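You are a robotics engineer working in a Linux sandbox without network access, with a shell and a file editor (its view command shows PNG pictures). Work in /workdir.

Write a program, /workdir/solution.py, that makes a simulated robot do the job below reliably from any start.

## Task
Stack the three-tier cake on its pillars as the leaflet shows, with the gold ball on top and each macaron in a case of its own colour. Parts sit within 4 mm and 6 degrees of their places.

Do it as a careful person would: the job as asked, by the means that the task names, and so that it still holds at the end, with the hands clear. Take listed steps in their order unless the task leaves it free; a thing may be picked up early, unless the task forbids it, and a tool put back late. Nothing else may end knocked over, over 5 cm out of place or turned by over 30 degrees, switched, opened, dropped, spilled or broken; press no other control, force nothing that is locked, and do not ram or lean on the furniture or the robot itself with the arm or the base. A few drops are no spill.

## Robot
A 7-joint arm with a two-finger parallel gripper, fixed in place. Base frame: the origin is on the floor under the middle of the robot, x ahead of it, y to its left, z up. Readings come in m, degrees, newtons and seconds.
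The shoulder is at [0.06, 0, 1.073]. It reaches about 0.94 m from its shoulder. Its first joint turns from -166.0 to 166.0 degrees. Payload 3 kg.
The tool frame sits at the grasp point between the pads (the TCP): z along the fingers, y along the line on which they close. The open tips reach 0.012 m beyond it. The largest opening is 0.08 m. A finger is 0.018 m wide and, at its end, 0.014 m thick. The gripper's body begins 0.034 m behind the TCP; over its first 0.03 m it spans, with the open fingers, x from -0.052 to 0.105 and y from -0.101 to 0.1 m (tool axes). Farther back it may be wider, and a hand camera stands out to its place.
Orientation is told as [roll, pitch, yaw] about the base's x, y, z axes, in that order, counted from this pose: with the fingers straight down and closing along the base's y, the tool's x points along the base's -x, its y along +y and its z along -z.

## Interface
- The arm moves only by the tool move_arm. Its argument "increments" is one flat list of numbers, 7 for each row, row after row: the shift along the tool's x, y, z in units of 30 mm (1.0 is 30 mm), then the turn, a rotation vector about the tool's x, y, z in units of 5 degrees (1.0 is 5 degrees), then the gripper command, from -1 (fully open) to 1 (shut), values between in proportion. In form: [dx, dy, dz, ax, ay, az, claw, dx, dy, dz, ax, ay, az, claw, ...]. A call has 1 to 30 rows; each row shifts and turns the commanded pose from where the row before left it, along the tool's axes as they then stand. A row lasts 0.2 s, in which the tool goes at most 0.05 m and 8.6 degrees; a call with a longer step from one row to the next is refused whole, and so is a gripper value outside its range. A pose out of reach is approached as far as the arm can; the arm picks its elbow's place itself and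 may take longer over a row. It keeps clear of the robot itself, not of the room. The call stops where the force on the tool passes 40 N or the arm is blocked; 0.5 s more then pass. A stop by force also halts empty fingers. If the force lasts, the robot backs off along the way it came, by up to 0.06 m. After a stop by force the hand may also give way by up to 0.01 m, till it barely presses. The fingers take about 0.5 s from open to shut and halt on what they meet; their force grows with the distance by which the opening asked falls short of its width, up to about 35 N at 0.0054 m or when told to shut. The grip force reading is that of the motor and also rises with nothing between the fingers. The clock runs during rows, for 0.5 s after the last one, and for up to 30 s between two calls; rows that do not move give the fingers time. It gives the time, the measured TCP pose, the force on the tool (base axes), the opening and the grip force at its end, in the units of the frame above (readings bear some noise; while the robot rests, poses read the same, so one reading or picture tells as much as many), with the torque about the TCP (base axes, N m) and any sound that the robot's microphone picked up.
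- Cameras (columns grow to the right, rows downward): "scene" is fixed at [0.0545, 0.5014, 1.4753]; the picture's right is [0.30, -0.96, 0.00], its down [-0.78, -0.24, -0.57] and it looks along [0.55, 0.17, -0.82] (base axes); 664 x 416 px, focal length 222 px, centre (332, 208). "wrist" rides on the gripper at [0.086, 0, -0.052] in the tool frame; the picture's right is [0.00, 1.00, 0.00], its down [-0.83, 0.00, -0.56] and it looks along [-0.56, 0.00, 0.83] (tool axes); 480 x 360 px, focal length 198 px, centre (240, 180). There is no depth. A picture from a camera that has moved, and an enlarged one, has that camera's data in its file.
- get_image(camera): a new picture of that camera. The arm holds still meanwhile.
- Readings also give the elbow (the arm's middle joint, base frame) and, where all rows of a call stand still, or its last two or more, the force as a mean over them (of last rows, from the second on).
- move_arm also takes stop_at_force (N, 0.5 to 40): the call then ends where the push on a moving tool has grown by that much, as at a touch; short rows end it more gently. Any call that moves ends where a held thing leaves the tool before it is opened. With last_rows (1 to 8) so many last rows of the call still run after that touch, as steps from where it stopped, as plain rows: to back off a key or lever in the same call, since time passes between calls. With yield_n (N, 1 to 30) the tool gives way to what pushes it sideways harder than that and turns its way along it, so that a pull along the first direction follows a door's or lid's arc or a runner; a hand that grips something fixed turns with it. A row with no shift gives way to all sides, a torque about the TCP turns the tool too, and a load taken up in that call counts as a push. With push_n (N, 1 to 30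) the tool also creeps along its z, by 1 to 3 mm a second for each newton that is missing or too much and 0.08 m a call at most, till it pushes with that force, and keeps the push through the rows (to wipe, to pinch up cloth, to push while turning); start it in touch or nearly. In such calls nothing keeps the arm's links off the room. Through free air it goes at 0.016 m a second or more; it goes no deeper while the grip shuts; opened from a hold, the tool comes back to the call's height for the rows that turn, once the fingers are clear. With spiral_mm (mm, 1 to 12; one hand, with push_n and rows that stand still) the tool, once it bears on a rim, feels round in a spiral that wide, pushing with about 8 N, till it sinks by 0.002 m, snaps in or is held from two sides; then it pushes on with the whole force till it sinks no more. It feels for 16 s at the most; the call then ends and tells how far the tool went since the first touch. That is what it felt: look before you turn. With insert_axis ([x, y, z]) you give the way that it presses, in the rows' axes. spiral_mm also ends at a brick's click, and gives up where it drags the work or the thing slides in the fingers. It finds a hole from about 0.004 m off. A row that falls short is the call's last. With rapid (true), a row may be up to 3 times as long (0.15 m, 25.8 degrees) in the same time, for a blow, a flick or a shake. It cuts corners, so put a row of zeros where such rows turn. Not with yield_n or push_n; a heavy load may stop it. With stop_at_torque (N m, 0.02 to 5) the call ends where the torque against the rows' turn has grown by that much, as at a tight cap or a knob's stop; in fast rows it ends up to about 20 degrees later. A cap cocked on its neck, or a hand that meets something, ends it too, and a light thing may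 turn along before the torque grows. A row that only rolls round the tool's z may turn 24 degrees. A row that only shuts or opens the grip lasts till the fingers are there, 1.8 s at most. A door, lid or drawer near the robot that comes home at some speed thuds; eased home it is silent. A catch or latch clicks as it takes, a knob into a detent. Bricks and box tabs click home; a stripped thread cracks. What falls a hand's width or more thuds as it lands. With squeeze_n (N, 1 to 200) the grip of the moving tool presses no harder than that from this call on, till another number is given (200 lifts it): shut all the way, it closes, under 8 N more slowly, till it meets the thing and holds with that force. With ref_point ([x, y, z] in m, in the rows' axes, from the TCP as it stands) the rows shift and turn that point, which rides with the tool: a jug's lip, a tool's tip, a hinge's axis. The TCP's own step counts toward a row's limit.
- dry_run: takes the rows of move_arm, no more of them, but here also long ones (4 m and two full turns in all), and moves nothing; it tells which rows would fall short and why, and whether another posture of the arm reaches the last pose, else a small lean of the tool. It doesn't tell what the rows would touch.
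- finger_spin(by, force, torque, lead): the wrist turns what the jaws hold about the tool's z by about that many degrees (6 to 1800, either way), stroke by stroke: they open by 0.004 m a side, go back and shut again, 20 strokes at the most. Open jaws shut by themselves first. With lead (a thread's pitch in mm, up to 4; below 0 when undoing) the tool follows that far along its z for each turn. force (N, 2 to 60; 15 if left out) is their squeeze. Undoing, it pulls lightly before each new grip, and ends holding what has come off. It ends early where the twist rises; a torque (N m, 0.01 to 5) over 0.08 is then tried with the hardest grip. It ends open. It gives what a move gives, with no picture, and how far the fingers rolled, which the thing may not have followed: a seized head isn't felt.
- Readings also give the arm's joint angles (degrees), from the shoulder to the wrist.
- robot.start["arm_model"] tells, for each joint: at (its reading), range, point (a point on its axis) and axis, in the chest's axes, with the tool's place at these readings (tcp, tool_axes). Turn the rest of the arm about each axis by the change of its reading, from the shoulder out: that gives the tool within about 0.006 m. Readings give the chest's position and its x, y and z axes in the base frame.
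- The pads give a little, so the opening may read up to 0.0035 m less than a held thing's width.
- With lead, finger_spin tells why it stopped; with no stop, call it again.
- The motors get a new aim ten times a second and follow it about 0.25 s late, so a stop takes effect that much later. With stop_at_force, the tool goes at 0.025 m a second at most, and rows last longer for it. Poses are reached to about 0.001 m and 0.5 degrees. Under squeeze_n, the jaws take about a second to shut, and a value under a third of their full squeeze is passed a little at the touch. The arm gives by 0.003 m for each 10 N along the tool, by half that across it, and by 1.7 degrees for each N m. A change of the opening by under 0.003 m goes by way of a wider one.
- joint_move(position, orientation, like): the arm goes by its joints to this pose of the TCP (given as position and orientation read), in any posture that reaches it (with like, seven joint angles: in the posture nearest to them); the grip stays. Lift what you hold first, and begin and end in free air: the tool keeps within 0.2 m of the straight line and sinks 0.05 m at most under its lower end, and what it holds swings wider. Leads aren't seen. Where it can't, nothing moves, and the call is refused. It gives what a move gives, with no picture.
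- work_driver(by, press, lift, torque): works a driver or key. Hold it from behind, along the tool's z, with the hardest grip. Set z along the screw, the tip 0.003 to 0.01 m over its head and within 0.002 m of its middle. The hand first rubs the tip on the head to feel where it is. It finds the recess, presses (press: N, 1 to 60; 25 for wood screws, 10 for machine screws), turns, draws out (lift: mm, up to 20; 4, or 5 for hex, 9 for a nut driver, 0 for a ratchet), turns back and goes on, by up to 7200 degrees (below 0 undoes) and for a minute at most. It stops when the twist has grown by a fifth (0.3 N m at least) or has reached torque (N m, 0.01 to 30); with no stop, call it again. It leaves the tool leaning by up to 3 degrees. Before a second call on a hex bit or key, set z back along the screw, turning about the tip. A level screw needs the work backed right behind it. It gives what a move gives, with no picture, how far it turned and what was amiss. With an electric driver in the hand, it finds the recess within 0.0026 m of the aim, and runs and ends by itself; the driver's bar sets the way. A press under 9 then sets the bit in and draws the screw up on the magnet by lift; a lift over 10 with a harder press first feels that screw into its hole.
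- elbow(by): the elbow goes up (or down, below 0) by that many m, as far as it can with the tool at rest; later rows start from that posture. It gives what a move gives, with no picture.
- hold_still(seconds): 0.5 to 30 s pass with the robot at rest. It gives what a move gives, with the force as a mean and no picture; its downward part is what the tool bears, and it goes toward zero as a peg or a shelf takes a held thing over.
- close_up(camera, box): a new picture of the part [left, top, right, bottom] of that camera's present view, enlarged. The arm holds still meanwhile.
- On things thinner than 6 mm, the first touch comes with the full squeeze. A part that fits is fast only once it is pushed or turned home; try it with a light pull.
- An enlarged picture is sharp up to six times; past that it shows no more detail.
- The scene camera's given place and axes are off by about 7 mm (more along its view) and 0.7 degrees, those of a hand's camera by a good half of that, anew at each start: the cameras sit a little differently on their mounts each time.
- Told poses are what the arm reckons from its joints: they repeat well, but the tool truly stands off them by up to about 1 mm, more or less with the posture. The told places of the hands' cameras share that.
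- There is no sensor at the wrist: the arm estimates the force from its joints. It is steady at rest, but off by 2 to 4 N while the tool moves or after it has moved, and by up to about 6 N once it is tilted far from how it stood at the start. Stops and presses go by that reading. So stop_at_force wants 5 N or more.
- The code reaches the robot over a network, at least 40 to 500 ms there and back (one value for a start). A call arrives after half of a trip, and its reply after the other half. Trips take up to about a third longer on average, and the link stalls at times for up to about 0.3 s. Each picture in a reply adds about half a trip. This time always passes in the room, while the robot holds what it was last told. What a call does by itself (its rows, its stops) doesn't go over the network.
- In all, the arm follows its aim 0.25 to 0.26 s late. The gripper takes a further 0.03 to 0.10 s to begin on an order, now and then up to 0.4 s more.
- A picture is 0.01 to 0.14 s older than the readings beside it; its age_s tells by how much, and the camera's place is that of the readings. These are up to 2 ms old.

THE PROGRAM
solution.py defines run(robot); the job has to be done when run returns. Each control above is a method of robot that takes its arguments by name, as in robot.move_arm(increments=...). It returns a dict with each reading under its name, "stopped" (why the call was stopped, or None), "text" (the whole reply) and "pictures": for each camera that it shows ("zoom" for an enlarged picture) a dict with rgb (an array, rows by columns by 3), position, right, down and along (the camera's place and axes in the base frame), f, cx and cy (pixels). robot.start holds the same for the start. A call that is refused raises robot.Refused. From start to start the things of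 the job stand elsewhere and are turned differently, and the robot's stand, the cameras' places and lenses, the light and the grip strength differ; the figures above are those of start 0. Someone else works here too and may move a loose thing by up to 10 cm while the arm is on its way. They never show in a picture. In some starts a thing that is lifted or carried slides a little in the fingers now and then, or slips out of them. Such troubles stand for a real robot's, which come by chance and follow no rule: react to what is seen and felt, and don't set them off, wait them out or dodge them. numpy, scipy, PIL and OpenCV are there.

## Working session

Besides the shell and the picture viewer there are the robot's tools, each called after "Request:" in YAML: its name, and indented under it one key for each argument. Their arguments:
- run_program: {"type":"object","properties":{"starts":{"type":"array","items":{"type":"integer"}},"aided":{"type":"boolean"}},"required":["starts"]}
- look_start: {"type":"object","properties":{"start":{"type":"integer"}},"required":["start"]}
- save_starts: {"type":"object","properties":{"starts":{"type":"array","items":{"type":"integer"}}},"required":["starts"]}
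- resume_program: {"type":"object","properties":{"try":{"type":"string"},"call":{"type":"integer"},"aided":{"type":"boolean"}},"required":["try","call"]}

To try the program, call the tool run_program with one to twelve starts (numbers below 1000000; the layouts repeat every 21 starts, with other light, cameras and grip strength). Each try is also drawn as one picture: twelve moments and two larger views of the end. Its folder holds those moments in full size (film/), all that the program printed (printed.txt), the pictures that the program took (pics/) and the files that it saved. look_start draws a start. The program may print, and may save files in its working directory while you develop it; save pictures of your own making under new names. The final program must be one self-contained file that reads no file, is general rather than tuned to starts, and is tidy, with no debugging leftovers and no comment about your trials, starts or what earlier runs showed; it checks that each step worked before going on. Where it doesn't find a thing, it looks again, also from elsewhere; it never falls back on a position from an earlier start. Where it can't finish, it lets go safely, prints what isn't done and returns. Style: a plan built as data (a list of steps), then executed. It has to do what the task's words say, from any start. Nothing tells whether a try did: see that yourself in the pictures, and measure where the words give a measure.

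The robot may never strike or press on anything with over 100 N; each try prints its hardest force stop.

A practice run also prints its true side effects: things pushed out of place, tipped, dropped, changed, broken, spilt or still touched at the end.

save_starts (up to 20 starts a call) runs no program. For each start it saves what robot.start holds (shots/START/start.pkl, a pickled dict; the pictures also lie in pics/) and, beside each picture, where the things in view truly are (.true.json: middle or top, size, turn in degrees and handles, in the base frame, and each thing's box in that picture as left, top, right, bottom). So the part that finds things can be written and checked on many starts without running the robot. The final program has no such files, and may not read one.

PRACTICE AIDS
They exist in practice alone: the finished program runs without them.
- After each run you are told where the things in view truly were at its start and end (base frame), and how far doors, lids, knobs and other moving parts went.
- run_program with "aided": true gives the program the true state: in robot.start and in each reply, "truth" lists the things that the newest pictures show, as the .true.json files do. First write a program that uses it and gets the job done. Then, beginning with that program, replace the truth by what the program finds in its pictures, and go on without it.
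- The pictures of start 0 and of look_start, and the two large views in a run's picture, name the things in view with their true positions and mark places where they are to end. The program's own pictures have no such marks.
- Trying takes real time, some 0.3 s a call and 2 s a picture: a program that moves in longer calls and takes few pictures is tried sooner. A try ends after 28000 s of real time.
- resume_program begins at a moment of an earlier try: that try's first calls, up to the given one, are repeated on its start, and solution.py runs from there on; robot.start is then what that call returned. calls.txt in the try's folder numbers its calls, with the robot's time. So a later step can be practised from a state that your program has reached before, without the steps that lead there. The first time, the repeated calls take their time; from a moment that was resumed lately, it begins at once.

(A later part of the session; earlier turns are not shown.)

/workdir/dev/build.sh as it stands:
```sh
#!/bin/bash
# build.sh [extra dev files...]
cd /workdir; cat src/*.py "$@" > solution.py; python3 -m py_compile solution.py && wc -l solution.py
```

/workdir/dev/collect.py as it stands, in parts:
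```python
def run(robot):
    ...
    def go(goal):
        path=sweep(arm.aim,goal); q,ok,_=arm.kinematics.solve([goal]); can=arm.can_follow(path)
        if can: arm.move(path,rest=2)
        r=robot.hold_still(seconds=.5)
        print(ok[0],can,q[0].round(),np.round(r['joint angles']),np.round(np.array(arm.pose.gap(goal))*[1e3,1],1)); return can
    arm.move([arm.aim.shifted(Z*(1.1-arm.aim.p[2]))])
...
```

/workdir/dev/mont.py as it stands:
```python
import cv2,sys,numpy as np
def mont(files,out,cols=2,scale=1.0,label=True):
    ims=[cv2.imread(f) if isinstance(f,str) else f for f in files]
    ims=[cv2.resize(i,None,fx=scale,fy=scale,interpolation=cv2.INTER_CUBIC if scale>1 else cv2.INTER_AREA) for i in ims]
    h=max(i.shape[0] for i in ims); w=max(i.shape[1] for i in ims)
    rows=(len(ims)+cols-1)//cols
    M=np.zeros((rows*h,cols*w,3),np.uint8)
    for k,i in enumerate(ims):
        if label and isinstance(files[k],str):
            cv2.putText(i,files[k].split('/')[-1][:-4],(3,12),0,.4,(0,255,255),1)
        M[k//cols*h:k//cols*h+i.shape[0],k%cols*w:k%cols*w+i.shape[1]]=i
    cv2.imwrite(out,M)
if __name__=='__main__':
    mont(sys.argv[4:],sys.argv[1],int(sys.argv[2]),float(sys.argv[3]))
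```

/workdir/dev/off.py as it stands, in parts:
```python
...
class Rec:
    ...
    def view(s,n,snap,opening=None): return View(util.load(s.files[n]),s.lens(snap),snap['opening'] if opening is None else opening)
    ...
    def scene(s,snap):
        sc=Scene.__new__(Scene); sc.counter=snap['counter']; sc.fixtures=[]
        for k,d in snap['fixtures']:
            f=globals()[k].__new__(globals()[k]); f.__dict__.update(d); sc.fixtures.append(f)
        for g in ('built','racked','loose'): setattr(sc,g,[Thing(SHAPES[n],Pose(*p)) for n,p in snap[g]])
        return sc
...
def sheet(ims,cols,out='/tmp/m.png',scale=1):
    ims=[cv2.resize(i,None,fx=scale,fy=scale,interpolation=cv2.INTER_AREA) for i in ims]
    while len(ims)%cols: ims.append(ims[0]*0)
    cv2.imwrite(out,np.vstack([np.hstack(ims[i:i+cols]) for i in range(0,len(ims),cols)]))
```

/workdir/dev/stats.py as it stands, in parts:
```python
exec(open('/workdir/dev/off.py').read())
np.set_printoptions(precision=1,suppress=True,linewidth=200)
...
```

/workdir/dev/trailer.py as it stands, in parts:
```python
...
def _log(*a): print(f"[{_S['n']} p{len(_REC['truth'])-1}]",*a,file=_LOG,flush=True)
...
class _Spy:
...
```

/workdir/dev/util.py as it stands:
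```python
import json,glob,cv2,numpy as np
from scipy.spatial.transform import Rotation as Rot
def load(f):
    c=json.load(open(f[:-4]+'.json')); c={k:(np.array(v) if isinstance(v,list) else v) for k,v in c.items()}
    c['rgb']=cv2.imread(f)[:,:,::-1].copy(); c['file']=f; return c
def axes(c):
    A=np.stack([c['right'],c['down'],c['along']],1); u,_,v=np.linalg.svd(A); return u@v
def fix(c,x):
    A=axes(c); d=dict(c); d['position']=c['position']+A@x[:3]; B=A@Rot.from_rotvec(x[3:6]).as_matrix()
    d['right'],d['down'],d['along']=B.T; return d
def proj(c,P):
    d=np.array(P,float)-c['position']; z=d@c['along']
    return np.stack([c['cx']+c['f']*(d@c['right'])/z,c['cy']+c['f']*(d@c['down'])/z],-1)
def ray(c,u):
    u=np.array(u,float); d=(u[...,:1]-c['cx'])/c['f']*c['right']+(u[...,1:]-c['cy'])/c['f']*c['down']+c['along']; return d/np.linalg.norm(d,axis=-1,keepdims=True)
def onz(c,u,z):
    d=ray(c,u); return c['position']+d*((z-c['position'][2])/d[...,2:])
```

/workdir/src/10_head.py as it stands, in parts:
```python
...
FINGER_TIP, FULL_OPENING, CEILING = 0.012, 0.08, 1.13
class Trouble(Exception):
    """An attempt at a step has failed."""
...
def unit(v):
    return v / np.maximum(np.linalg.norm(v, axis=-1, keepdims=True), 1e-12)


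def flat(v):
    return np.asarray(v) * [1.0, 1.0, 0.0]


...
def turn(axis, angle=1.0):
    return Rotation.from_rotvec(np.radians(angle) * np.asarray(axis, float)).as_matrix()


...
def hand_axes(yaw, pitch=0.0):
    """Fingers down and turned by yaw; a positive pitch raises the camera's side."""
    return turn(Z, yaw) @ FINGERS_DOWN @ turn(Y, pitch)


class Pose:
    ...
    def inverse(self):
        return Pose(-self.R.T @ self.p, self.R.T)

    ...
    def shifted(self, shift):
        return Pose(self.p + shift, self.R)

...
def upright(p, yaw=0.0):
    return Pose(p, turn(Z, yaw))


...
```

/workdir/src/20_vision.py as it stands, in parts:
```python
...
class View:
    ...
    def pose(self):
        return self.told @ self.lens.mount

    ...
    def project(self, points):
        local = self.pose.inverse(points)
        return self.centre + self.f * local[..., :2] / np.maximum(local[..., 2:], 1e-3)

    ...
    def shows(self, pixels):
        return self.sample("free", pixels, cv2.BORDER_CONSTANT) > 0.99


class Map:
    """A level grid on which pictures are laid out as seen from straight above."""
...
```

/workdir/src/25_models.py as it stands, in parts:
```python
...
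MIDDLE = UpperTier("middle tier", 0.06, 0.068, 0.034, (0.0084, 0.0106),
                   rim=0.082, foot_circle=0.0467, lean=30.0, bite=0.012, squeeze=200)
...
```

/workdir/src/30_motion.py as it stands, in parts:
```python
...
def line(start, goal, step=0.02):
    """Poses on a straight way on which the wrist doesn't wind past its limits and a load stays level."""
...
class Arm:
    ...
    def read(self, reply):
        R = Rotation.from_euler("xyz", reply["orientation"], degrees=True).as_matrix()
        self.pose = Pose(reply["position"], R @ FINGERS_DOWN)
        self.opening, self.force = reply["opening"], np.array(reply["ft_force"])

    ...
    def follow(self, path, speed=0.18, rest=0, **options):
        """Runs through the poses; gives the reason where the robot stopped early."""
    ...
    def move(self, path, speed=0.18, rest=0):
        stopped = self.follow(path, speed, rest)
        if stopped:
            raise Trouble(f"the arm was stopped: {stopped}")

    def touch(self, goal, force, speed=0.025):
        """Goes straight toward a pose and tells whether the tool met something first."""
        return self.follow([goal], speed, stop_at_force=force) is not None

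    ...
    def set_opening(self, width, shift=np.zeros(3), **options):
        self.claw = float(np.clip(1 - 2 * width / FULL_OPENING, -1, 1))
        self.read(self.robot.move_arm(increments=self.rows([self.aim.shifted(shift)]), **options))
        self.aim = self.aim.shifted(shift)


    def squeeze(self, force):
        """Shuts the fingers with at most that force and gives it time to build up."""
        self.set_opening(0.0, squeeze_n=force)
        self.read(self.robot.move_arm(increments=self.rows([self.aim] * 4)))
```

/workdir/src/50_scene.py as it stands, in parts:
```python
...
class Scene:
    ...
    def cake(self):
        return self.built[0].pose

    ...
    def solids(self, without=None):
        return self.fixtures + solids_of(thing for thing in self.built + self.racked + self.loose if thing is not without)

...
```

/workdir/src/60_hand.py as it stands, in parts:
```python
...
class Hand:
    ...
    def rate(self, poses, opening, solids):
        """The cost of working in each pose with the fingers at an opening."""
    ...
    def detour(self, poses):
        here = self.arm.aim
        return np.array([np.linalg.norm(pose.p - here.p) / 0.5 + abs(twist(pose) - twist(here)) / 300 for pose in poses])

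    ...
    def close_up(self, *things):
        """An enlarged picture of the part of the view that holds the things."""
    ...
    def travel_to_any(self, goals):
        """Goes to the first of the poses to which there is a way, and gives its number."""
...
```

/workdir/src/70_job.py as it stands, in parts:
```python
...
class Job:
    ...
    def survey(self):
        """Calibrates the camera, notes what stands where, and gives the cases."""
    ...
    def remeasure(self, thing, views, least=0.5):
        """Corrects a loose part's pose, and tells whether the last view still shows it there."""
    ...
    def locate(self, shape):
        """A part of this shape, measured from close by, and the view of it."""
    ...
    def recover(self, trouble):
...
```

Request:
run_program:
  starts: [0,1,3,5,7,8]
  aided: true

```text
start 0: the program ran to its end; ended at 951 s after 715 calls; force stops 0; side effects: none; picture: runs/015_start0/film.png
truly, at the start (base frame, m): middle tier middle [0.128, 0.736, 0.774], turned -84.0 degrees; top tier middle [0.028, 0.561, 0.77], turned -46.0 degrees; long pillar middle [0.562, 0.398, 0.801], turned 130.0 degrees; long pillar middle [0.592, 0.363, 0.801], turned 130.0 degrees; long pillar middle [0.621, 0.327, 0.801], turned 130.0 degrees; long pillar middle [0.65, 0.292, 0.801], turned 130.0 degrees; short pillar middle [0.521, 0.363, 0.792], turned 130.0 degrees; short pillar middle [0.55, 0.328, 0.792], turned 130.0 degrees; short pillar middle [0.58, 0.293, 0.792], turned 130.0 degrees; short pillar middle [0.609, 0.257, 0.792], turned 130.0 degrees; chocolate ball middle [0.614, 0.144, 0.754], turned -108.0 degrees; teal macaron middle [0.689, 0.448, 0.752], turned 0.0 degrees; yellow macaron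 middle [0.441, 0.227, 0.757], turned -146.0 degrees; pink macaron middle [0.554, -0.008, 0.752], turned -42.0 degrees; teal macaron middle [0.458, 0.058, 0.752], turned -159.0 degrees; yellow macaron middle [0.77, 0.293, 0.752], turned -140.0 degrees
truly, at the end (base frame, m): middle tier middle [0.325, 0.439, 0.88], turned -45.0 degrees; top tier middle [0.325, 0.44, 0.972], turned -46.0 degrees; chocolate ball middle [0.306, 0.425, 1.01], turned -59.0 degrees; teal macaron middle [0.409, 0.356, 0.764], turned 62.0 degrees; yellow macaron middle [0.438, 0.468, 0.764], turned -160.0 degrees; pink macaron middle [0.355, 0.551, 0.764], turned -12.0 degrees; teal macaron middle [0.242, 0.521, 0.764], turned -69.0 degrees; yellow macaron middle [0.21, 0.409, 0.764], turned -124.0 degrees; pink macaron middle [0.294, 0.325, 0.764], turned 127.0 degrees; bottom tier middle [0.325, 0.438, 0.776], turned -45.0 degrees; cake leaflet middle [0.542, 0.681, 0.873], turned -43.0 degrees
gold ball into the top tier: it doesn't sit right
gold ball into the top tier: it doesn't sit right
gold ball into the top tier: it doesn't sit right

start 1: the program ran to its end; ended at 677 s after 478 calls; force stops 0; side effects: tc middle on the floor; picture: runs/015_start1/film.png
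truly, at the start (base frame, m): middle tier middle [0.231, 0.713, 0.774], turned -134.0 degrees; top tier middle [0.031, 0.678, 0.77], turned 35.0 degrees; long pillar middle [0.689, 0.469, 0.801], turned 125.0 degrees; long pillar middle [0.716, 0.432, 0.801], turned 125.0 degrees; long pillar middle [0.743, 0.394, 0.801], turned 125.0 degrees; long pillar middle [0.769, 0.356, 0.801], turned 125.0 degrees; short pillar middle [0.645, 0.438, 0.792], turned 125.0 degrees; short pillar middle [0.672, 0.4, 0.792], turned 125.0 degrees; short pillar middle [0.698, 0.363, 0.792], turned 125.0 degrees; short pillar middle [0.725, 0.325, 0.792], turned 125.0 degrees; chocolate ball middle [0.632, 0.083, 0.751], turned -80.0 degrees; teal macaron middle [0.503, 0.309, 0.757], turned 110.0 degrees; yellow macaron middle [0.75, 0.177, 0.752], turned -171.0 degrees; pink macaron middle [0.477, 0.244, 0.757], turned -133.0 degrees; teal macaron middle [0.39, 0.222, 0.755], turned 160.0 degrees; yellow macaron middle [0.537, 0.057, 0.752], turned 105.0 degrees
truly, at the end (base frame, m): middle tier middle [0.271, 0.094, 0.058], turned 152.0 degrees; top tier middle [0.031, 0.678, 0.77], turned 35.0 degrees; long pillar middle [0.407, 0.474, 0.807], turned 148.0 degrees; long pillar middle [0.361, 0.521, 0.807], turned 148.0 degrees; long pillar middle [0.314, 0.474, 0.807], turned 163.0 degrees; long pillar middle [0.361, 0.426, 0.807], turned 79.0 degrees; short pillar middle [0.645, 0.438, 0.792], turned 125.0 degrees; short pillar middle [0.672, 0.4, 0.792], turned 125.0 degrees; short pillar middle [0.698, 0.363, 0.792], turned 125.0 degrees; short pillar middle [0.725, 0.325, 0.792], turned 125.0 degrees; chocolate ball middle [0.632, 0.083, 0.751], turned -80.0 degrees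; teal macaron middle [0.444, 0.392, 0.764], turned -25.0 degrees; yellow macaron middle [0.247, 0.445, 0.764], turned -125.0 degrees; pink macaron middle [0.331, 0.361, 0.764], turned 124.0 degrees; teal macaron middle [0.28, 0.557, 0.764], turned -124.0 degrees; yellow macaron middle [0.474, 0.503, 0.764], turned 104.0 degrees
pink macaron into case 5: it is no longer where it was
middle tier onto the long pillars: it slipped from the fingers
middle tier onto the long pillars: no middle tier is in sight
middle tier onto the long pillars: no middle tier is in sight

start 3: the program ran to its end; ended at 919 s after 622 calls; force stops 0; side effects: none; picture: runs/015_start3/film.png
truly, at the start (base frame, m): middle tier middle [0.351, 0.565, 0.774], turned -59.0 degrees; top tier middle [0.202, 0.453, 0.77], turned -130.0 degrees; long pillar middle [0.755, 0.245, 0.801], turned 137.0 degrees; long pillar middle [0.789, 0.214, 0.801], turned 137.0 degrees; long pillar middle [0.822, 0.183, 0.801], turned 137.0 degrees; long pillar middle [0.856, 0.152, 0.801], turned 137.0 degrees; short pillar middle [0.718, 0.206, 0.792], turned 137.0 degrees; short pillar middle [0.752, 0.175, 0.792], turned 137.0 degrees; short pillar middle [0.786, 0.143, 0.792], turned 137.0 degrees; short pillar middle [0.819, 0.112, 0.792], turned 137.0 degrees; chocolate ball middle [0.776, 0.393, 0.751], turned 27.0 degrees; teal macaron middle [0.595, 0.13, 0.757], turned -176.0 degrees; yellow macaron middle [0.782, 0.056, 0.756], turned 50.0 degrees; pink macaron middle [0.734, -0.074, 0.752], turned 120.0 degrees; teal macaron middle [0.659, -0.002, 0.757], turned -162.0 degrees; yellow macaron middle [0.713, 0.038, 0.757], turned 127.0 degrees
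truly, at the end (base frame, m): middle tier middle [0.502, 0.33, 0.88], turned -135.0 degrees; top tier middle [0.502, 0.33, 0.972], turned -135.0 degrees; long pillar middle [0.502, 0.285, 0.807], turned -91.0 degrees; chocolate ball middle [0.776, 0.393, 0.751], turned 27.0 degrees; yellow macaron middle [0.389, 0.3, 0.764], turned 34.0 degrees; teal macaron middle [0.586, 0.25, 0.764], turned -117.0 degrees; yellow macaron middle [0.616, 0.362, 0.764], turned 95.0 degrees; pink macaron middle [0.684, 0.094, 0.757], turned 95.0 degrees; pillar block middle [0.804, 0.163, 0.755], turned -43.0 degrees; cake leaflet middle [0.665, 0.668, 0.873], turned -48.0 degrees; bottom tier middle [0.502, 0.331, 0.776], turned -45.0 degrees; macaron slate middle [0.672, 0.077, 0.742], turned -53.0 degrees
yellow macaron into case 1: it is no longer where it was
yellow macaron into case 4: it is no longer where it was
pink macaron into case 5: the arm was stopped: stopped in row 21: the held thing left the tool; the commanded pose is now the measured one
pink macaron into case 5: it slipped from the fingers
pink macaron into case 5: there is no clear way to the next pose
gold ball into the top tier: there is no clear way to the next pose
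gold ball into the top tier: there is no clear way to the next pose
gold ball into the top tier: there is no clear way to the next pose

start 5: the program ran to its end; ended at 645 s after 440 calls; force stops 0; side effects: none; picture: runs/015_start5/film.png
truly, at the start (base frame, m): middle tier middle [0.139, 0.72, 0.774], turned -39.0 degrees; top tier middle [0.006, 0.588, 0.77], turned 12.0 degrees; long pillar middle [0.569, 0.374, 0.801], turned 135.0 degrees; long pillar middle [0.602, 0.342, 0.801], turned 135.0 degrees; long pillar middle [0.634, 0.309, 0.801], turned 135.0 degrees; long pillar middle [0.667, 0.276, 0.801], turned 135.0 degrees; short pillar middle [0.531, 0.336, 0.792], turned 135.0 degrees; short pillar middle [0.564, 0.303, 0.792], turned 135.0 degrees; short pillar middle [0.596, 0.271, 0.792], turned 135.0 degrees; short pillar middle [0.629, 0.238, 0.792], turned 135.0 degrees; chocolate ball middle [0.582, 0.224, 0.751], turned 10.0 degrees; teal macaron middle [0.75, 0.399, 0.752], turned 50.0 degrees; yellow macaron middle [0.36, 0.214, 0.755], turned 143.0 degrees; pink macaron middle [0.741, 0.165, 0.752], turned 39.0 degrees; teal macaron middle [0.437, 0.272, 0.757], turned 97.0 degrees; yellow macaron middle [0.803, 0.346, 0.752], turned -111.0 degrees
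truly, at the end (base frame, m): middle tier middle [0.12, 0.749, 0.774], turned -33.0 degrees; top tier middle [0.006, 0.588, 0.77], turned 12.0 degrees; long pillar middle [0.372, 0.439, 0.807], turned 151.0 degrees; long pillar middle [0.326, 0.485, 0.807], turned 165.0 degrees; long pillar middle [0.278, 0.439, 0.807], turned -148.0 degrees; long pillar middle [0.325, 0.391, 0.807], turned 78.0 degrees; short pillar middle [0.531, 0.336, 0.792], turned 135.0 degrees; short pillar middle [0.564, 0.303, 0.792], turned 135.0 degrees; short pillar middle [0.596, 0.271, 0.792], turned 135.0 degrees; short pillar middle [0.629, 0.238, 0.792], turned 135.0 degrees; chocolate ball middle [0.582, 0.224, 0.751], turned 10.0 degrees; teal macaron middle [0.408, 0.355, 0.764], turned -145.0 degrees; yellow macaron middle [0.439, 0.469, 0.764], turned 129.0 degrees; pink macaron middle [0.295, 0.325, 0.764], turned 55.0 degrees; yellow macaron middle [0.212, 0.408, 0.764], turned -111.0 degrees; cake leaflet middle [0.444, 0.74, 0.873], turned -40.0 degrees
middle tier onto the long pillars: it slipped from the fingers
middle tier onto the long pillars: it slipped from the fingers
middle tier onto the long pillars: it slipped from the fingers

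start 7: the program ran to its end; ended at 703 s after 481 calls; force stops 0; side effects: none; picture: runs/015_start7/film.png
truly, at the start (base frame, m): middle tier middle [0.273, 0.677, 0.774], turned 49.0 degrees; top tier middle [0.159, 0.53, 0.77], turned -18.0 degrees; long pillar middle [0.661, 0.36, 0.801], turned 138.0 degrees; long pillar middle [0.695, 0.329, 0.801], turned 138.0 degrees; long pillar middle [0.729, 0.298, 0.801], turned 138.0 degrees; long pillar middle [0.763, 0.268, 0.801], turned 138.0 degrees; short pillar middle [0.625, 0.321, 0.792], turned 138.0 degrees; short pillar middle [0.659, 0.29, 0.792], turned 138.0 degrees; short pillar middle [0.693, 0.259, 0.792], turned 138.0 degrees; short pillar middle [0.727, 0.228, 0.792], turned 138.0 degrees; chocolate ball middle [0.807, 0.439, 0.751], turned 26.0 degrees; teal macaron middle [0.549, 0.107, 0.757], turned 160.0 degrees; yellow macaron middle [0.562, 0.231, 0.757], turned 63.0 degrees; pink macaron middle [0.891, 0.217, 0.752], turned -168.0 degrees; teal macaron middle [0.622, 0.158, 0.757], turned -32.0 degrees; yellow macaron middle [0.76, 0.058, 0.752], turned -143.0 degrees
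truly, at the end (base frame, m): middle tier middle [0.244, 0.679, 0.774], turned 115.0 degrees; top tier middle [0.159, 0.53, 0.77], turned -18.0 degrees; long pillar middle [0.478, 0.403, 0.807], turned 148.0 degrees; long pillar middle [0.432, 0.449, 0.807], turned 163.0 degrees; long pillar middle [0.385, 0.403, 0.807], turned -167.0 degrees; long pillar middle [0.431, 0.356, 0.807], turned 93.0 degrees; short pillar middle [0.625, 0.321, 0.792], turned 138.0 degrees; short pillar middle [0.659, 0.29, 0.792], turned 138.0 degrees; short pillar middle [0.693, 0.259, 0.792], turned 138.0 degrees; short pillar middle [0.727, 0.228, 0.792], turned 138.0 degrees; chocolate ball middle [0.807, 0.439, 0.751], turned 26.0 degrees; teal macaron middle [0.348, 0.484, 0.764], turned -140.0 degrees; yellow macaron middle [0.545, 0.434, 0.764], turned 62.0 degrees; pink macaron middle [0.401, 0.29, 0.764], turned -94.0 degrees; teal macaron middle [0.514, 0.321, 0.764], turned -167.0 degrees; yellow macaron middle [0.319, 0.373, 0.764], turned -98.0 degrees
middle tier onto the long pillars: it slipped from the fingers
middle tier onto the long pillars: no middle tier is in sight
middle tier onto the long pillars: no middle tier is in sight

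start 8: the program ran to its end; ended at 1046 s after 753 calls; force stops 0; side effects: none; picture: runs/015_start8/film.png
truly, at the start (base frame, m): middle tier middle [0.142, 0.74, 0.774], turned 133.0 degrees; top tier middle [0.051, 0.585, 0.77], turned -58.0 degrees; long pillar middle [0.553, 0.392, 0.801], turned 140.0 degrees; long pillar middle [0.588, 0.362, 0.801], turned 140.0 degrees; long pillar middle [0.623, 0.332, 0.801], turned 140.0 degrees; long pillar middle [0.658, 0.303, 0.801], turned 140.0 degrees; short pillar middle [0.518, 0.351, 0.792], turned 140.0 degrees; short pillar middle [0.553, 0.321, 0.792], turned 140.0 degrees; short pillar middle [0.588, 0.291, 0.792], turned 140.0 degrees; short pillar middle [0.623, 0.262, 0.792], turned 140.0 degrees; chocolate ball middle [0.741, 0.369, 0.751], turned -149.0 degrees; teal macaron middle [0.657, 0.048, 0.752], turned 32.0 degrees; yellow macaron middle [0.48, 0.198, 0.757], turned -97.0 degrees; pink macaron middle [0.405, 0.119, 0.752], turned 136.0 degrees; teal macaron middle [0.543, 0.074, 0.756], turned 38.0 degrees; yellow macaron middle [0.743, 0.187, 0.752], turned -139.0 degrees
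truly, at the end (base frame, m): middle tier middle [0.326, 0.439, 0.88], turned -135.0 degrees; top tier middle [0.327, 0.44, 0.972], turned -45.0 degrees; chocolate ball middle [0.313, 0.42, 1.01], turned -48.0 degrees; teal macaron middle [0.409, 0.356, 0.764], turned -133.0 degrees; yellow macaron middle [0.438, 0.469, 0.764], turned -111.0 degrees; pink macaron middle [0.356, 0.553, 0.764], turned 166.0 degrees; teal macaron middle [0.243, 0.521, 0.764], turned 99.0 degrees; yellow macaron middle [0.212, 0.409, 0.764], turned -63.0 degrees; pink macaron middle [0.296, 0.324, 0.764], turned 84.0 degrees; bottom tier middle [0.325, 0.438, 0.776], turned -45.0 degrees; cake leaflet middle [0.583, 0.683, 0.873], turned -37.0 degrees; pillar block middle [0.605, 0.312, 0.755], turned -40.0 degrees
teal macaron into case 3: it doesn't sit right
gold ball into the top tier: it doesn't sit right
gold ball into the top tier: it doesn't sit right
```

```bash
cd /workdir; for s in 0 1 3 5 7 8; do echo "--- $s"; awk '/== middle/{f=1} /== short/{f=0} f' runs/015_start$s/log.txt | grep -v "dry:\|travel TROUBLE" | cut -c1-200 | head -24; done
```

```text
--- 0
[364 p95] == middle tier onto the long pillars
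[368 p97] remeasure middle tier True [0.88, 0.88] err [-0.2  0.3 -0.2] tilt 0.0/0 dyaw -0.0 (0.3)
[368 p97] choose_grips 6 [212.1 728.6 766.2] r 0.74 twist 7 lean 30 (0.1)
[372 p98] remeasure middle tier True [0.87, 0.86] err [-0.3  0.3 -0. ] tilt 0.1/0 dyaw -0.1 (0.5)
[377 p99] reach_for 0.8 F [0.1 3.7 1.1] (0.7)
[384 p100] measure_held [0.8, 0.78] open 9.0 g35.5 in hand [-1.  75.5 32.8] axis [-0.6 27.3] err [0.8 0.4 0. ] tilt 2.7/3 dyaw -0.8 (1.5)
[387 p101] measure_held [0.78, 0.69] open 9.0 g35.5 in hand [-1.8 76.2 33.3] axis [-0.4 26.6] err [-1.4 -0.5 -0.9] tilt 0.8/0 dyaw 0.9 (1.1)
[388 p102] track 0.79 moved [ 0.2  0.1 -0.7] -0.2 (0.2)
[391 p102] lower True off [-0.9 -0.6 -1.7] F [-0.6  2.1 -5.5] hand [393.8 483.1 875.6] r 0.59 twist 69 lean 27 (0.0)
[399 p102] let_go [0.325, 0.438, 0.88] t0 (0.0)
[403 p104] check 0.84 off seat [-0.6 -0.3 -2.2] err [-0.5  0.2  0.1] tilt 0.0/0 dyaw -0.1 (0.6)
--- 1
[375 p98] == middle tier onto the long pillars
[379 p100] remeasure middle tier True [0.89, 0.89] err [-0.8  1.5  0.3] tilt 0.1/0 dyaw -0.1 (0.3)
[379 p100] choose_grips 6 [313.5 699.3 766.8] r 0.74 twist 10 lean 30 (0.1)
[383 p101] remeasure middle tier True [0.86, 0.82] err [-0.7  1.4  0.7] tilt 0.1/0 dyaw -0.2 (0.6)
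[388 p102] reach_for 0.83 F [ 0.4 -0.6 -0.9] (0.8)
[395 p103] measure_held [0.83, 0.76] open 13.0 g21.2 in hand [-1.  60.2 61.2] axis [ 0.  49.5] err [0.4 0.9 1.1] tilt 19.4/19 dyaw -2.2 (1.4)
[397 p103]    stopped: stopped in row 21: the held thing left the tool; the commanded pose is now the measured one [-0.8, -2.6, -2.1]
[397 p103] TROUBLE Slipped it slipped from the fingers
[398 p103]     ['heard: thud, thud']
[400 p103] == middle tier onto the long pillars
[436 p115] locate TROUBLE Trouble no middle tier is in sight
[436 p115] TROUBLE Trouble no middle tier is in sight
[439 p115] == middle tier onto the long pillars
[475 p127] locate TROUBLE Trouble no middle tier is in sight
[475 p127] TROUBLE Trouble no middle tier is in sight
[478 p127] end real 1532 cpu 108
--- 3
[381 p97] == middle tier onto the long pillars
[385 p99] remeasure middle tier True [0.89, 0.9] err [ 0.5 -0.  -0.9] tilt 0.3/0 dyaw -0.2 (0.3)
[385 p99] choose_grips 6 [275.  601.3 765.8] r 0.64 twist -6 lean 30 (0.1)
[389 p100] remeasure middle tier True [0.87, 0.85] err [ 0.5  0.  -0.9] tilt 0.2/0 dyaw -0.2 (0.5)
[394 p101] reach_for 0.79 F [ 1.6 -1.1  3.8] (0.7)
[401 p102] measure_held [0.79, 0.82] open 9.3 g44.9 in hand [ -1.2 -76.3  32.2] axis [ -0.7 -26. ] err [ 0.2  0.2 -1.1] tilt 4.0/4 dyaw 0.6 (1.5)
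[405 p103] measure_held [0.82, 0.81] open 9.3 g45.1 in hand [ -0.9 -76.1  31.4] axis [ -0.3 -25.6] err [-0.1  0.8 -1.4] tilt 0.9/1 dyaw 0.1 (1.1)
[406 p104] track 0.95 moved [-0.3 -0.3 -1.1] -0.1 (0.2)
[409 p104] lower True off [ 0.6  0.3 -1.2] F [ 0.2  0.2 -4.2] hand [519.1 413.  875. ] r 0.62 twist -54 lean 25 (0.0)
[417 p104] let_go [0.502, 0.331, 0.88] t0 (0.0)
[421 p106] check 0.88 off seat [-0.5 -1.  -2.1] err [-0.2  0.8 -0.5] tilt 0.1/0 dyaw 0.1 (0.8)
--- 5
[365 p95] == middle tier onto the long pillars
[369 p97] remeasure middle tier True [0.87, 0.88] err [0.2 0.6 0.5] tilt 0.2/0 dyaw 0.6 (0.2)
[369 p97] choose_grips 6 [214.5 682.1 766.9] r 0.70 twist -14 lean 30 (0.0)
[373 p98] remeasure middle tier True [0.85, 0.84] err [0.1 0.5 0.6] tilt 0.3/0 dyaw 0.7 (0.5)
[378 p99] reach_for 0.77 F [-1.3  0.4  3.9] (0.6)
[384 p99]    stopped: stopped in row 4: the held thing left the tool; the commanded pose is now the measured one [-0.8, -0.8, 1.3]
[384 p99] TROUBLE Slipped it slipped from the fingers
[387 p99] == middle tier onto the long pillars
[394 p102] remeasure middle tier True [0.9, 0.9] err [0.5 0.4 0.6] tilt 0.1/0 dyaw 0.2 (0.3)
[394 p102] choose_grips 6 [212.8 685.9 767.2] r 0.70 twist -13 lean 30 (0.1)
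[398 p103] remeasure middle tier True [0.84, 0.85] err [0.4 0.3 0.6] tilt 0.2/0 dyaw 0.1 (0.5)
[403 p104] reach_for 0.78 F [-1.3 -0.4  5.1] (0.6)
[410 p105] measure_held [0.78, 0.83] open 7.3 g29.3 in hand [ 0.9 67.9 48.6] axis [-0.2 36.5] err [ 1.4  0.2 -0.2] tilt 6.6/6 dyaw 0.1 (1.4)
[412 p105]    stopped: stopped in row 1: the held thing left the tool; the commanded pose is now the measured one [-0.4, -0.5, 1.2]
[412 p105] TROUBLE Slipped it slipped from the fingers
[415 p105] == middle tier onto the long pillars
[422 p108] remeasure middle tier True [0.91, 0.92] err [ 0.4 -0.   0.4] tilt 0.1/0 dyaw -0.1 (0.3)
[422 p108] choose_grips 6 [204.9 714.4 766.9] r 0.73 twist -10 lean 30 (0.1)
[426 p109] remeasure middle tier True [0.88, 0.84] err [ 0.4 -0.1  0.4] tilt 0.2/0 dyaw -0.1 (0.5)
[431 p110] reach_for 0.78 F [-2.3 -1.3  3.8] (0.7)
[437 p110]    stopped: stopped in row 4: the held thing left the tool; the commanded pose is now the measured one [-0.2, -0.5, 2.1]
[437 p110] TROUBLE Slipped it slipped from the fingers
[440 p110] end real 1370 cpu 70
--- 7
[363 p94] == middle tier onto the long pillars
[367 p96] remeasure middle tier True [0.88, 0.89] err [-0.6 -0.9  0.7] tilt 0.4/0 dyaw -0.5 (0.3)
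[367 p96] choose_grips 6 [188.6 687.5 767.5] r 0.70 twist 3 lean 30 (0.1)
[371 p97] remeasure middle tier True [0.75, 0.79] err [-0.5 -1.   0.6] tilt 0.4/0 dyaw -0.6 (0.6)
[376 p98] reach_for 0.74 F [-2.  -1.1  3.5] (0.7)
[383 p99] measure_held [0.74, 0.73] open 13.0 g21.0 in hand [  0.3 -59.7  59.8] axis [ -0.8 -49.5] err [-2.7 -0.7  1.1] tilt 19.7/19 dyaw -0.9 (1.2)
[385 p99]    stopped: stopped in row 8: the held thing left the tool; the commanded pose is now the measured one [-1.5, -1.3, -0.5]
[385 p99] TROUBLE Slipped it slipped from the fingers
[388 p99] == middle tier onto the long pillars
[424 p111] locate TROUBLE Trouble no middle tier is in sight
[424 p111] TROUBLE Trouble no middle tier is in sight
[427 p111] == middle tier onto the long pillars
[478 p122] locate TROUBLE Trouble no middle tier is in sight
[478 p122] TROUBLE Trouble no middle tier is in sight
[481 p122] end real 1441 cpu 106
--- 8
[401 p104] == middle tier onto the long pillars
[405 p106] remeasure middle tier True [0.9, 0.9] err [ 0.5 -0.1  0.7] tilt 0.1/0 dyaw 0.8 (0.3)
[405 p106] choose_grips 6 [225.1 721.7 767.4] r 0.74 twist 0 lean 30 (0.1)
[409 p107] remeasure middle tier True [0.81, 0.78] err [ 0.4 -0.2  0.7] tilt 0.2/0 dyaw 0.7 (0.6)
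[414 p108] reach_for 0.65 F [ 2.2 -1.7  3.9] (0.7)
[421 p109] measure_held [0.65, 0.78] open 10.1 g31.8 in hand [ 1.1 75.8 40.2] axis [-1.1 29.6] err [-2.8  1.4 -2.6] tilt 1.1/1 dyaw 2.5 (1.5)
[425 p110] measure_held [0.78, 0.71] open 10.4 g31.6 in hand [ 1.7 75.2 43.6] axis [-1.1 31.6] err [-1.1 -3.6 -3.5] tilt 2.3/2 dyaw 2.0 (1.0)
[426 p111] track 0.69 moved [ 0.4  0.8 -0.3] -0.5 (0.2)
[429 p111] lower True off [-0.8 -0.6 -1. ] F [ 2.1 -0.8 -4.8] hand [344.4 523.2 879. ] r 0.60 twist 105 lean 32 (0.0)
[437 p111] let_go [0.326, 0.439, 0.88] t0 (0.0)
[441 p113] check 0.76 off seat [ 0.8  0.4 -2.2] err [ 0.8 -0.2  0.7] tilt 0.4/0 dyaw 0.2 (0.8)
```

```bash
cd /workdir
cat > /tmp/t8.py <<'E'
exec(open('/workdir/dev/off.py').read())
ims=[]
for s in range(10):
    r=Rec(f'runs/012_start{s}'); it=r.items[[i['name'] for i in r.items].index('survey')]; sn=it['after']; sc=r.scene(sn)
    V=[r.view(n,sn,.08) for n in [0]+list(range(sn['pic']-4,sn['pic']+1))]
    ch=Map(np.array([.3,.35,sc.counter]),.6,.0032); best=np.zeros(ch.points.shape[:2]); im=np.zeros(ch.points.shape,np.float32)
    for v in V:
        px=v.project(ch.points); w=v.shows(px)/np.linalg.norm(ch.points-v.pose.p,axis=2)*(v.pose.inverse(ch.points)[...,2]>0)
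        c=cv2.remap(v.rgb,np.float32(px),None,cv2.INTER_LINEAR); im[w>best]=c[w>best]; best=np.maximum(best,w)
    im=np.uint8(im[:,:,::-1]).copy(); P=lambda x,y:(int((x+.3)/.0032),int((y+.25)/.0032))
    for g in np.arange(-.2,.9,.2): cv2.line(im,P(g,-.25),P(g,.95),(0,255,0) if abs(g)<.01 else (90,160,90),1); cv2.line(im,P(-.3,g),P(.9,g),(0,255,0) if abs(g)<.01 else (90,160,90),1)
    ims.append(im[::-1].copy())
    print(s,sc.cake.p,round(sc.cake.yaw,1),r.start['joint angles'])
sheet(ims,5)
E
python3 /tmp/t8.py
```

```text
0 [0.3251 0.4386 0.7403] 0.1 [-4.2, -27.0, -0.9, 151.2, -0.5, 55.7, -4.6]
1 [0.3603 0.475  0.7409] -0.3 [61.0, -35.2, 0.5, 156.6, 0.3, 58.6, 61.2]
2 [0.254  0.5094 0.7401] 0.3 [58.7, -13.2, 30.6, 131.0, 7.7, 60.7, 84.8]
3 [0.5024 0.3328 0.7396] 0.0 [26.3, -16.5, 0.2, 144.6, 0.2, 51.9, 26.6]
4 [0.4329 0.4035 0.7408] -0.4 [50.8, -1.1, 0.4, 128.3, 0.0, 52.8, 51.2]
5 [0.326  0.439  0.7409] 0.3 [59.9, -4.4, 1.9, 119.3, 0.2, 65.0, 61.6]
6 [0.4323 0.4022 0.7396] -0.3 [79.5, -13.3, 0.2, 142.3, 0.1, 51.1, 79.6]
7 [0.4307 0.4028 0.7412] -0.3 [77.3, -23.4, 1.4, 141.0, 0.6, 62.3, 78.3]
8 [0.326  0.4385 0.7408] 0.6 [2.7, -20.5, 0.0, 148.6, 0.0, 51.9, 2.7]
9 [0.3253 0.5104 0.7414] 0.1 [37.3, -15.8, 0.3, 143.2, 0.0, 52.6, 37.5]
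```

View /tmp/m.png

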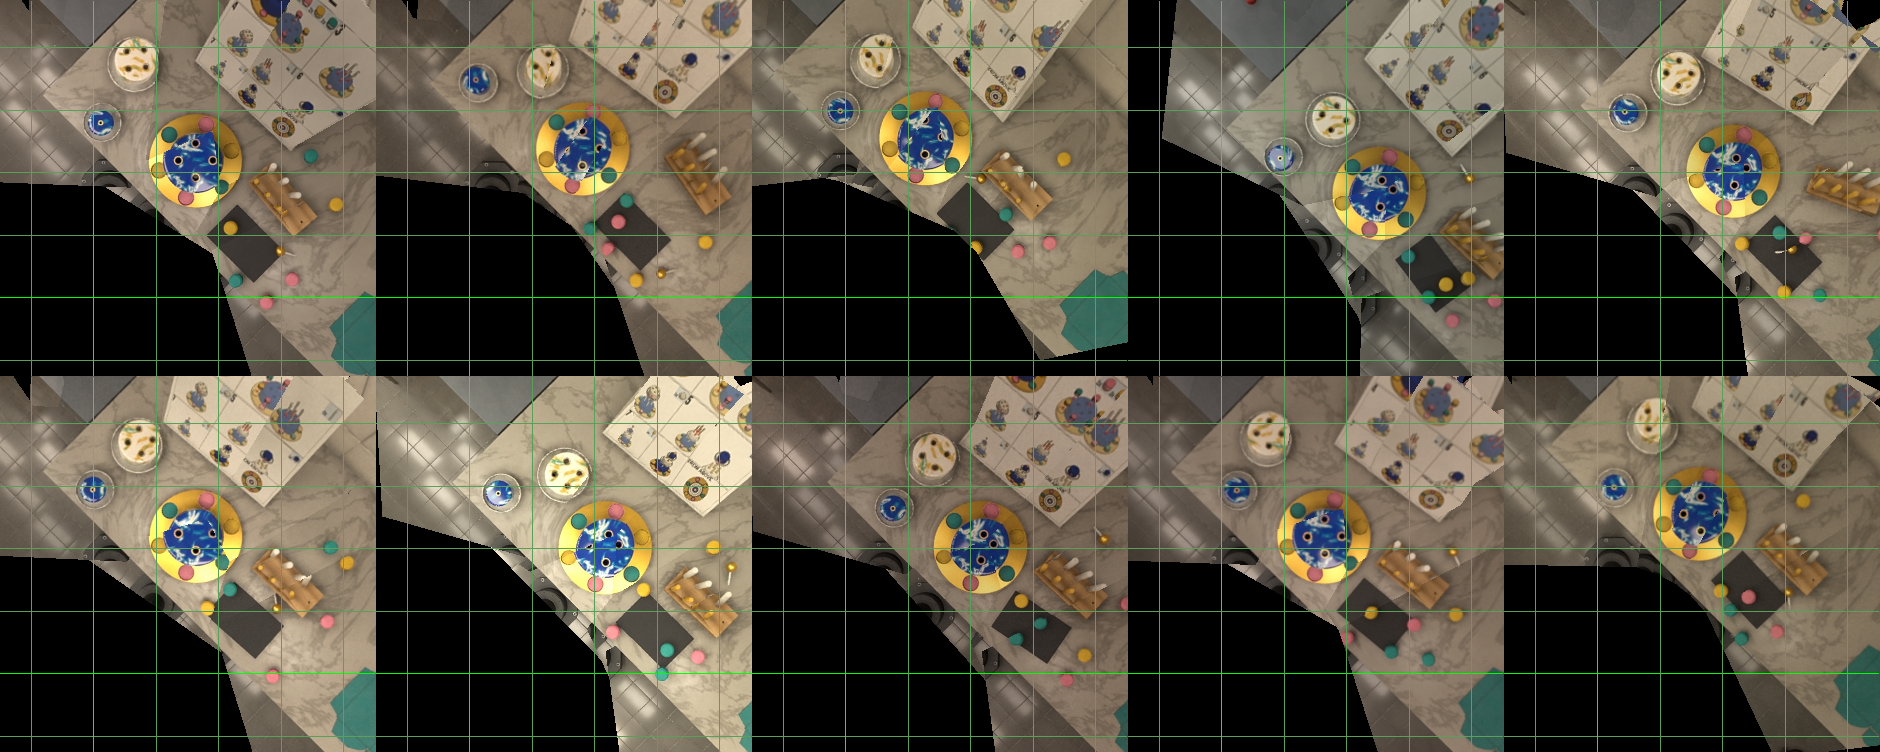

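```bash
cd /workdir && cat > /tmp/explore.py <<'E'

def run(robot):
    robot=_Spy(robot)
    job=Job(robot); job.survey(); sc=job.scene; h=job.hand; arm=job.arm
    def tr(shape):
        t=[t for t in _S['last']['truth'] if t['name']==shape.name]
        return t[0] if t else None
    def st(thing):
        t=tr(thing.shape); return f"o{arm.opening*1e3:.1f} g{_S['last'].get('grip_force')} z{t['centre'][2]*1e3:.0f} t{t['tilt']}"
    shape=MIDDLE
    for lean,bite,phase,gap,up in ((30,.014,11.25,.0007,0),(33,.0145,11.25,.0007,0),(25,.0135,11.25,.0007,0),(30,.014,0,.0025,0),(33,.0145,0,.0025,0),(20,.013,0,.0025,0),(30,.014,11.25,.002,.003)):
        L_=[f'== {lean} {bite} {phase} {gap} {up}']
        try:
            thing,view=job.locate(shape)
            th=np.radians(lean); w=min((.003+bite*np.sin(th))/np.cos(th),.003*np.cos(th)+.016*np.sin(th))+(.0018 if not phase else 0)
            def g(side):
                axes=turn(X,-lean)@hand_axes(side); A=np.array([0,shape.rim-.003+(.0015 if not phase else 0),shape.RIM_TOP])
                return Pose(A+(w/2+.002-gap)*np.cross(X,axes[:,2])+(bite-FINGER_TIP)*axes[:,2],axes)
            hands=[thing.pose@upright(np.zeros(3),y+phase)@g(s) for y in np.arange(0,360,22.5) for s in (0,180)]
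            c=h.rate([x.shifted(.002*unit(flat(x.p-thing.pose.p))+.006*Z) for x in hands],w,sc.solids(thing))+.3*h.detour(hands)
            k=np.argsort(c)[:5]; k=k[h.travel_to_any([hands[i].shifted(.07*Z) for i in k])]
            grip=thing.pose.inverse@hands[k]
            arm.set_opening(w+.004,squeeze_n=200)
            if not job.remeasure(thing,[view,h.close_up(thing)],.4): raise Trouble('moved')
            goal=thing.pose@grip; out=unit(flat(goal.p-thing.pose.p)); back=.016*Z+(.016*np.tan(th)-.003)*out
            arm.move([goal.shifted(.054*Z+back)],.08); arm.touch(goal.shifted(back),7.)
            s1=arm.follow([goal],.01,stop_at_force=9.); arm.move([arm.aim],rest=2)
            L_.append(f'touch {bool(s1)} {(arm.pose.p-goal.p)[2]*1e3:.1f} F{arm.force} w{w*1e3:.1f}')
            base=arm.aim
            arm.squeeze(7); L_.append('soft '+st(thing))
            if up: arm.follow([base.shifted(up*Z)],.02,rest=1)
            arm.squeeze(200); L_.append('shut '+st(thing))
            arm.follow([base.shifted(.012*Z)],.02,rest=3); L_.append('lift '+st(thing))
            arm.follow([base.shifted(.026*Z)],.02,rest=10); L_.append('lift2 '+st(thing))
            if tr(shape)['tilt']<7:
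                z0=tr(shape)['centre'][2]
                for q in (19,17,15,13,11):
                    arm.follow([arm.aim],rest=8,squeeze_n=q); L_.append(f'{q}: '+st(thing))
                    if tr(shape)['centre'][2]<z0-.008: break
            arm.touch(base,12.)
            arm.set_opening(w+.005)
            arm.follow([arm.aim.shifted(back),arm.aim.shifted(.054*Z+back)],.04); L_.append('away '+st(thing))
            arm.set_opening(.08)
        except Trouble as e:
            L_.append(f'TROUBLE {e}'); job.recover(e)
        _log(' | '.join(L_))
    _pk.dump(_REC,open('rec.pkl','wb'))
E
dev/build.sh dev/trailer.py /tmp/explore.py
```

```text
1769 solution.py
```

Request:
run_program:
  starts: [1,7]
  aided: true

```text
start 1: the program ran to its end; ended at 317 s after 190 calls; force stops 0; side effects: none; picture: runs/016_start1/film.png
truly, at the start (base frame, m): middle tier middle [0.231, 0.713, 0.774], turned -134.0 degrees; top tier middle [0.031, 0.678, 0.77], turned 35.0 degrees; long pillar middle [0.689, 0.469, 0.801], turned 125.0 degrees; long pillar middle [0.716, 0.432, 0.801], turned 125.0 degrees; long pillar middle [0.743, 0.394, 0.801], turned 125.0 degrees; long pillar middle [0.769, 0.356, 0.801], turned 125.0 degrees; short pillar middle [0.645, 0.438, 0.792], turned 125.0 degrees; short pillar middle [0.672, 0.4, 0.792], turned 125.0 degrees; short pillar middle [0.698, 0.363, 0.792], turned 125.0 degrees; short pillar middle [0.725, 0.325, 0.792], turned 125.0 degrees; chocolate ball middle [0.632, 0.083, 0.751], turned -80.0 degrees; teal macaron middle [0.503, 0.309, 0.757], turned 110.0 degrees; yellow macaron middle [0.75, 0.177, 0.752], turned -171.0 degrees; pink macaron middle [0.477, 0.244, 0.757], turned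 -133.0 degrees; teal macaron middle [0.39, 0.222, 0.755], turned 160.0 degrees; yellow macaron middle [0.537, 0.057, 0.752], turned 105.0 degrees
truly, at the end (base frame, m): middle tier middle [0.167, 0.798, 0.774], turned -131.0 degrees; top tier middle [0.031, 0.678, 0.77], turned 35.0 degrees; long pillar middle [0.689, 0.469, 0.801], turned 125.0 degrees; long pillar middle [0.716, 0.432, 0.801], turned 125.0 degrees; long pillar middle [0.743, 0.394, 0.801], turned 125.0 degrees; long pillar middle [0.769, 0.356, 0.801], turned 125.0 degrees; short pillar middle [0.645, 0.438, 0.792], turned 125.0 degrees; short pillar middle [0.672, 0.4, 0.792], turned 125.0 degrees; short pillar middle [0.698, 0.363, 0.792], turned 125.0 degrees; short pillar middle [0.725, 0.325, 0.792], turned 125.0 degrees; chocolate ball middle [0.632, 0.083, 0.751], turned -80.0 degrees; teal macaron middle [0.503, 0.309, 0.757], turned 110.0 degrees; yellow macaron middle [0.75, 0.177, 0.752], turned -171.0 degrees; pink macaron middle [0.477, 0.244, 0.757], turned -133.0 degrees; yellow macaron middle [0.537, 0.057, 0.752], turned 105.0 degrees; pink macaron middle [0.446, 0.159, 0.754], turned -143.0 degrees

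start 7: the program ran to its end; ended at 344 s after 198 calls; force stops 0; side effects: none; picture: runs/016_start7/film.png
truly, at the start (base frame, m): middle tier middle [0.273, 0.677, 0.774], turned 49.0 degrees; top tier middle [0.159, 0.53, 0.77], turned -18.0 degrees; long pillar middle [0.661, 0.36, 0.801], turned 138.0 degrees; long pillar middle [0.695, 0.329, 0.801], turned 138.0 degrees; long pillar middle [0.729, 0.298, 0.801], turned 138.0 degrees; long pillar middle [0.763, 0.268, 0.801], turned 138.0 degrees; short pillar middle [0.625, 0.321, 0.792], turned 138.0 degrees; short pillar middle [0.659, 0.29, 0.792], turned 138.0 degrees; short pillar middle [0.693, 0.259, 0.792], turned 138.0 degrees; short pillar middle [0.727, 0.228, 0.792], turned 138.0 degrees; chocolate ball middle [0.807, 0.439, 0.751], turned 26.0 degrees; teal macaron middle [0.549, 0.107, 0.757], turned 160.0 degrees; yellow macaron middle [0.562, 0.231, 0.757], turned 63.0 degrees; pink macaron middle [0.891, 0.217, 0.752], turned -168.0 degrees; teal macaron middle [0.622, 0.158, 0.757], turned -32.0 degrees; yellow macaron middle [0.76, 0.058, 0.752], turned -143.0 degrees
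truly, at the end (base frame, m): middle tier middle [0.28, 0.669, 0.774], turned 43.0 degrees; top tier middle [0.159, 0.53, 0.77], turned -18.0 degrees; long pillar middle [0.661, 0.36, 0.801], turned 138.0 degrees; long pillar middle [0.695, 0.329, 0.801], turned 138.0 degrees; long pillar middle [0.729, 0.298, 0.801], turned 138.0 degrees; long pillar middle [0.763, 0.268, 0.801], turned 138.0 degrees; short pillar middle [0.625, 0.321, 0.792], turned 138.0 degrees; short pillar middle [0.659, 0.29, 0.792], turned 138.0 degrees; short pillar middle [0.693, 0.259, 0.792], turned 138.0 degrees; short pillar middle [0.727, 0.228, 0.792], turned 138.0 degrees; teal macaron middle [0.549, 0.107, 0.757], turned 160.0 degrees; yellow macaron middle [0.562, 0.231, 0.757], turned 63.0 degrees; pink macaron middle [0.891, 0.217, 0.752], turned -168.0 degrees; teal macaron middle [0.622, 0.158, 0.757], turned -32.0 degrees; yellow macaron middle [0.76, 0.058, 0.752], turned -143.0 degrees; pink macaron middle [0.706, -0.018, 0.752], turned -180.0 degrees
```

```bash
cd /workdir; grep -h == runs/016_start*/log.txt | cut -c1-400
```

```text
[65 p17] == 30 0.014 11.25 0.0007 0 | touch False 1.8 F[ 0.8 -1.8  3.8] w10.6 | soft o10.7 g10.4 z774 t0 | shut o10.4 g19.4 z774 t0 | lift o11.0 g20.9 z778 t4 | lift2 o11.9 g20.7 z783 t9 | away o15.7 g0.0 z774 t0
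[87 p20] == 33 0.0145 11.25 0.0007 0 | touch False 2.5 F[ 2.5 -0.5  2.7] w11.2 | soft o11.0 g9.4 z774 t0 | shut o10.7 g20.6 z774 t0 | lift o11.3 g21.0 z777 t4 | lift2 o12.2 g21.1 z783 t9 | away o16.5 g0.0 z774 t0
[109 p23] == 25 0.0135 11.25 0.0007 0 | touch False 1.7 F[ 0.  -2.8  3.1] w9.5 | soft o9.6 g8.4 z774 t0 | shut o9.6 g21.1 z774 t0 | lift o10.1 g20.8 z778 t4 | lift2 o11.0 g21.2 z783 t10 | away o14.8 g0.0 z774 t0
[120 p26] == 30 0.014 0 0.0025 0 | TROUBLE moved
[145 p30] == 33 0.0145 0 0.0025 0 | touch False 2.1 F[ 1.5 -1.7  3.9] w13.0 | soft o11.3 g9.2 z775 t1 | shut o10.4 g21.1 z777 t3 | lift o11.3 g20.6 z776 t3 | lift2 o12.5 g20.4 z781 t10 | away o18.0 g0.1 z774 t0
[167 p33] == 20 0.013 0 0.0025 0 | touch True 1.5 F[-1.3 -1.  -1. ] w9.7 | soft o8.4 g13.8 z775 t1 | shut o8.4 g13.5 z775 t1 | lift o9.3 g16.5 z778 t5 | lift2 o10.1 g17.7 z782 t11 | away o14.8 g0.0 z774 t0
[190 p36] == 30 0.014 11.25 0.002 0.003 | touch False 1.4 F[ 1.9 -2.8  2.9] w10.6 | soft o10.1 g6.0 z774 t0 | shut o9.9 g21.3 z774 t0 | lift o10.7 g21.0 z778 t4 | lift2 o11.6 g21.1 z783 t10 | away o15.9 g0.2 z774 t0
[65 p17] == 30 0.014 11.25 0.0007 0 | touch False 2.3 F[-3.3 -1.3  4.5] w10.6 | soft o10.5 g10.7 z774 t0 | shut o10.3 g19.4 z774 t1 | lift o10.8 g20.8 z778 t4 | lift2 o11.6 g21.0 z783 t9 | away o15.7 g0.0 z774 t0
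[87 p20] == 33 0.0145 11.25 0.0007 0 | touch True 2.4 F[-1.3 -1.2  2.4] w11.2 | soft o11.1 g9.8 z774 t0 | shut o10.8 g18.8 z774 t0 | lift o11.6 g20.1 z778 t4 | lift2 o12.4 g20.8 z784 t10 | away o15.9 g0.1 z774 t0
[109 p23] == 25 0.0135 11.25 0.0007 0 | touch False 1.4 F[-3.3 -2.3  3.7] w9.5 | soft o8.4 g10.3 z776 t2 | shut o8.4 g11.0 z776 t2 | lift o9.2 g20.4 z777 t3 | lift2 o10.0 g20.8 z783 t10 | away o14.3 g0.0 z774 t0
[131 p26] == 30 0.014 0 0.0025 0 | touch False 1.0 F[-2.8 -1.   4.2] w12.4 | soft o10.5 g9.7 z774 t0 | shut o10.3 g19.1 z774 t0 | lift o11.1 g20.6 z778 t4 | lift2 o11.9 g20.6 z783 t10 | away o17.8 g0.0 z774 t0
[153 p29] == 33 0.0145 0 0.0025 0 | touch False 1.3 F[-2.2 -1.9  4.4] w13.0 | soft o11.1 g9.8 z775 t1 | shut o10.5 g18.6 z775 t2 | lift o11.3 g20.2 z778 t4 | lift2 o12.2 g20.5 z783 t10 | away o17.8 g0.0 z774 t0
[175 p32] == 20 0.013 0 0.0025 0 | touch False 0.6 F[-0.4 -1.5  4.8] w9.7 | soft o8.4 g11.8 z774 t0 | shut o8.4 g11.3 z774 t0 | lift o8.1 g11.1 z777 t4 | lift2 o8.9 g12.8 z782 t9 | away o14.3 g0.0 z774 t0
[198 p35] == 30 0.014 11.25 0.002 0.003 | touch False 1.2 F[-2.9  0.9  3.5] w10.6 | soft o10.5 g6.4 z774 t0 | shut o10.3 g19.4 z774 t0 | lift o10.8 g21.2 z778 t4 | lift2 o11.9 g21.0 z783 t10 | away o15.7 g0.0 z774 t0
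```

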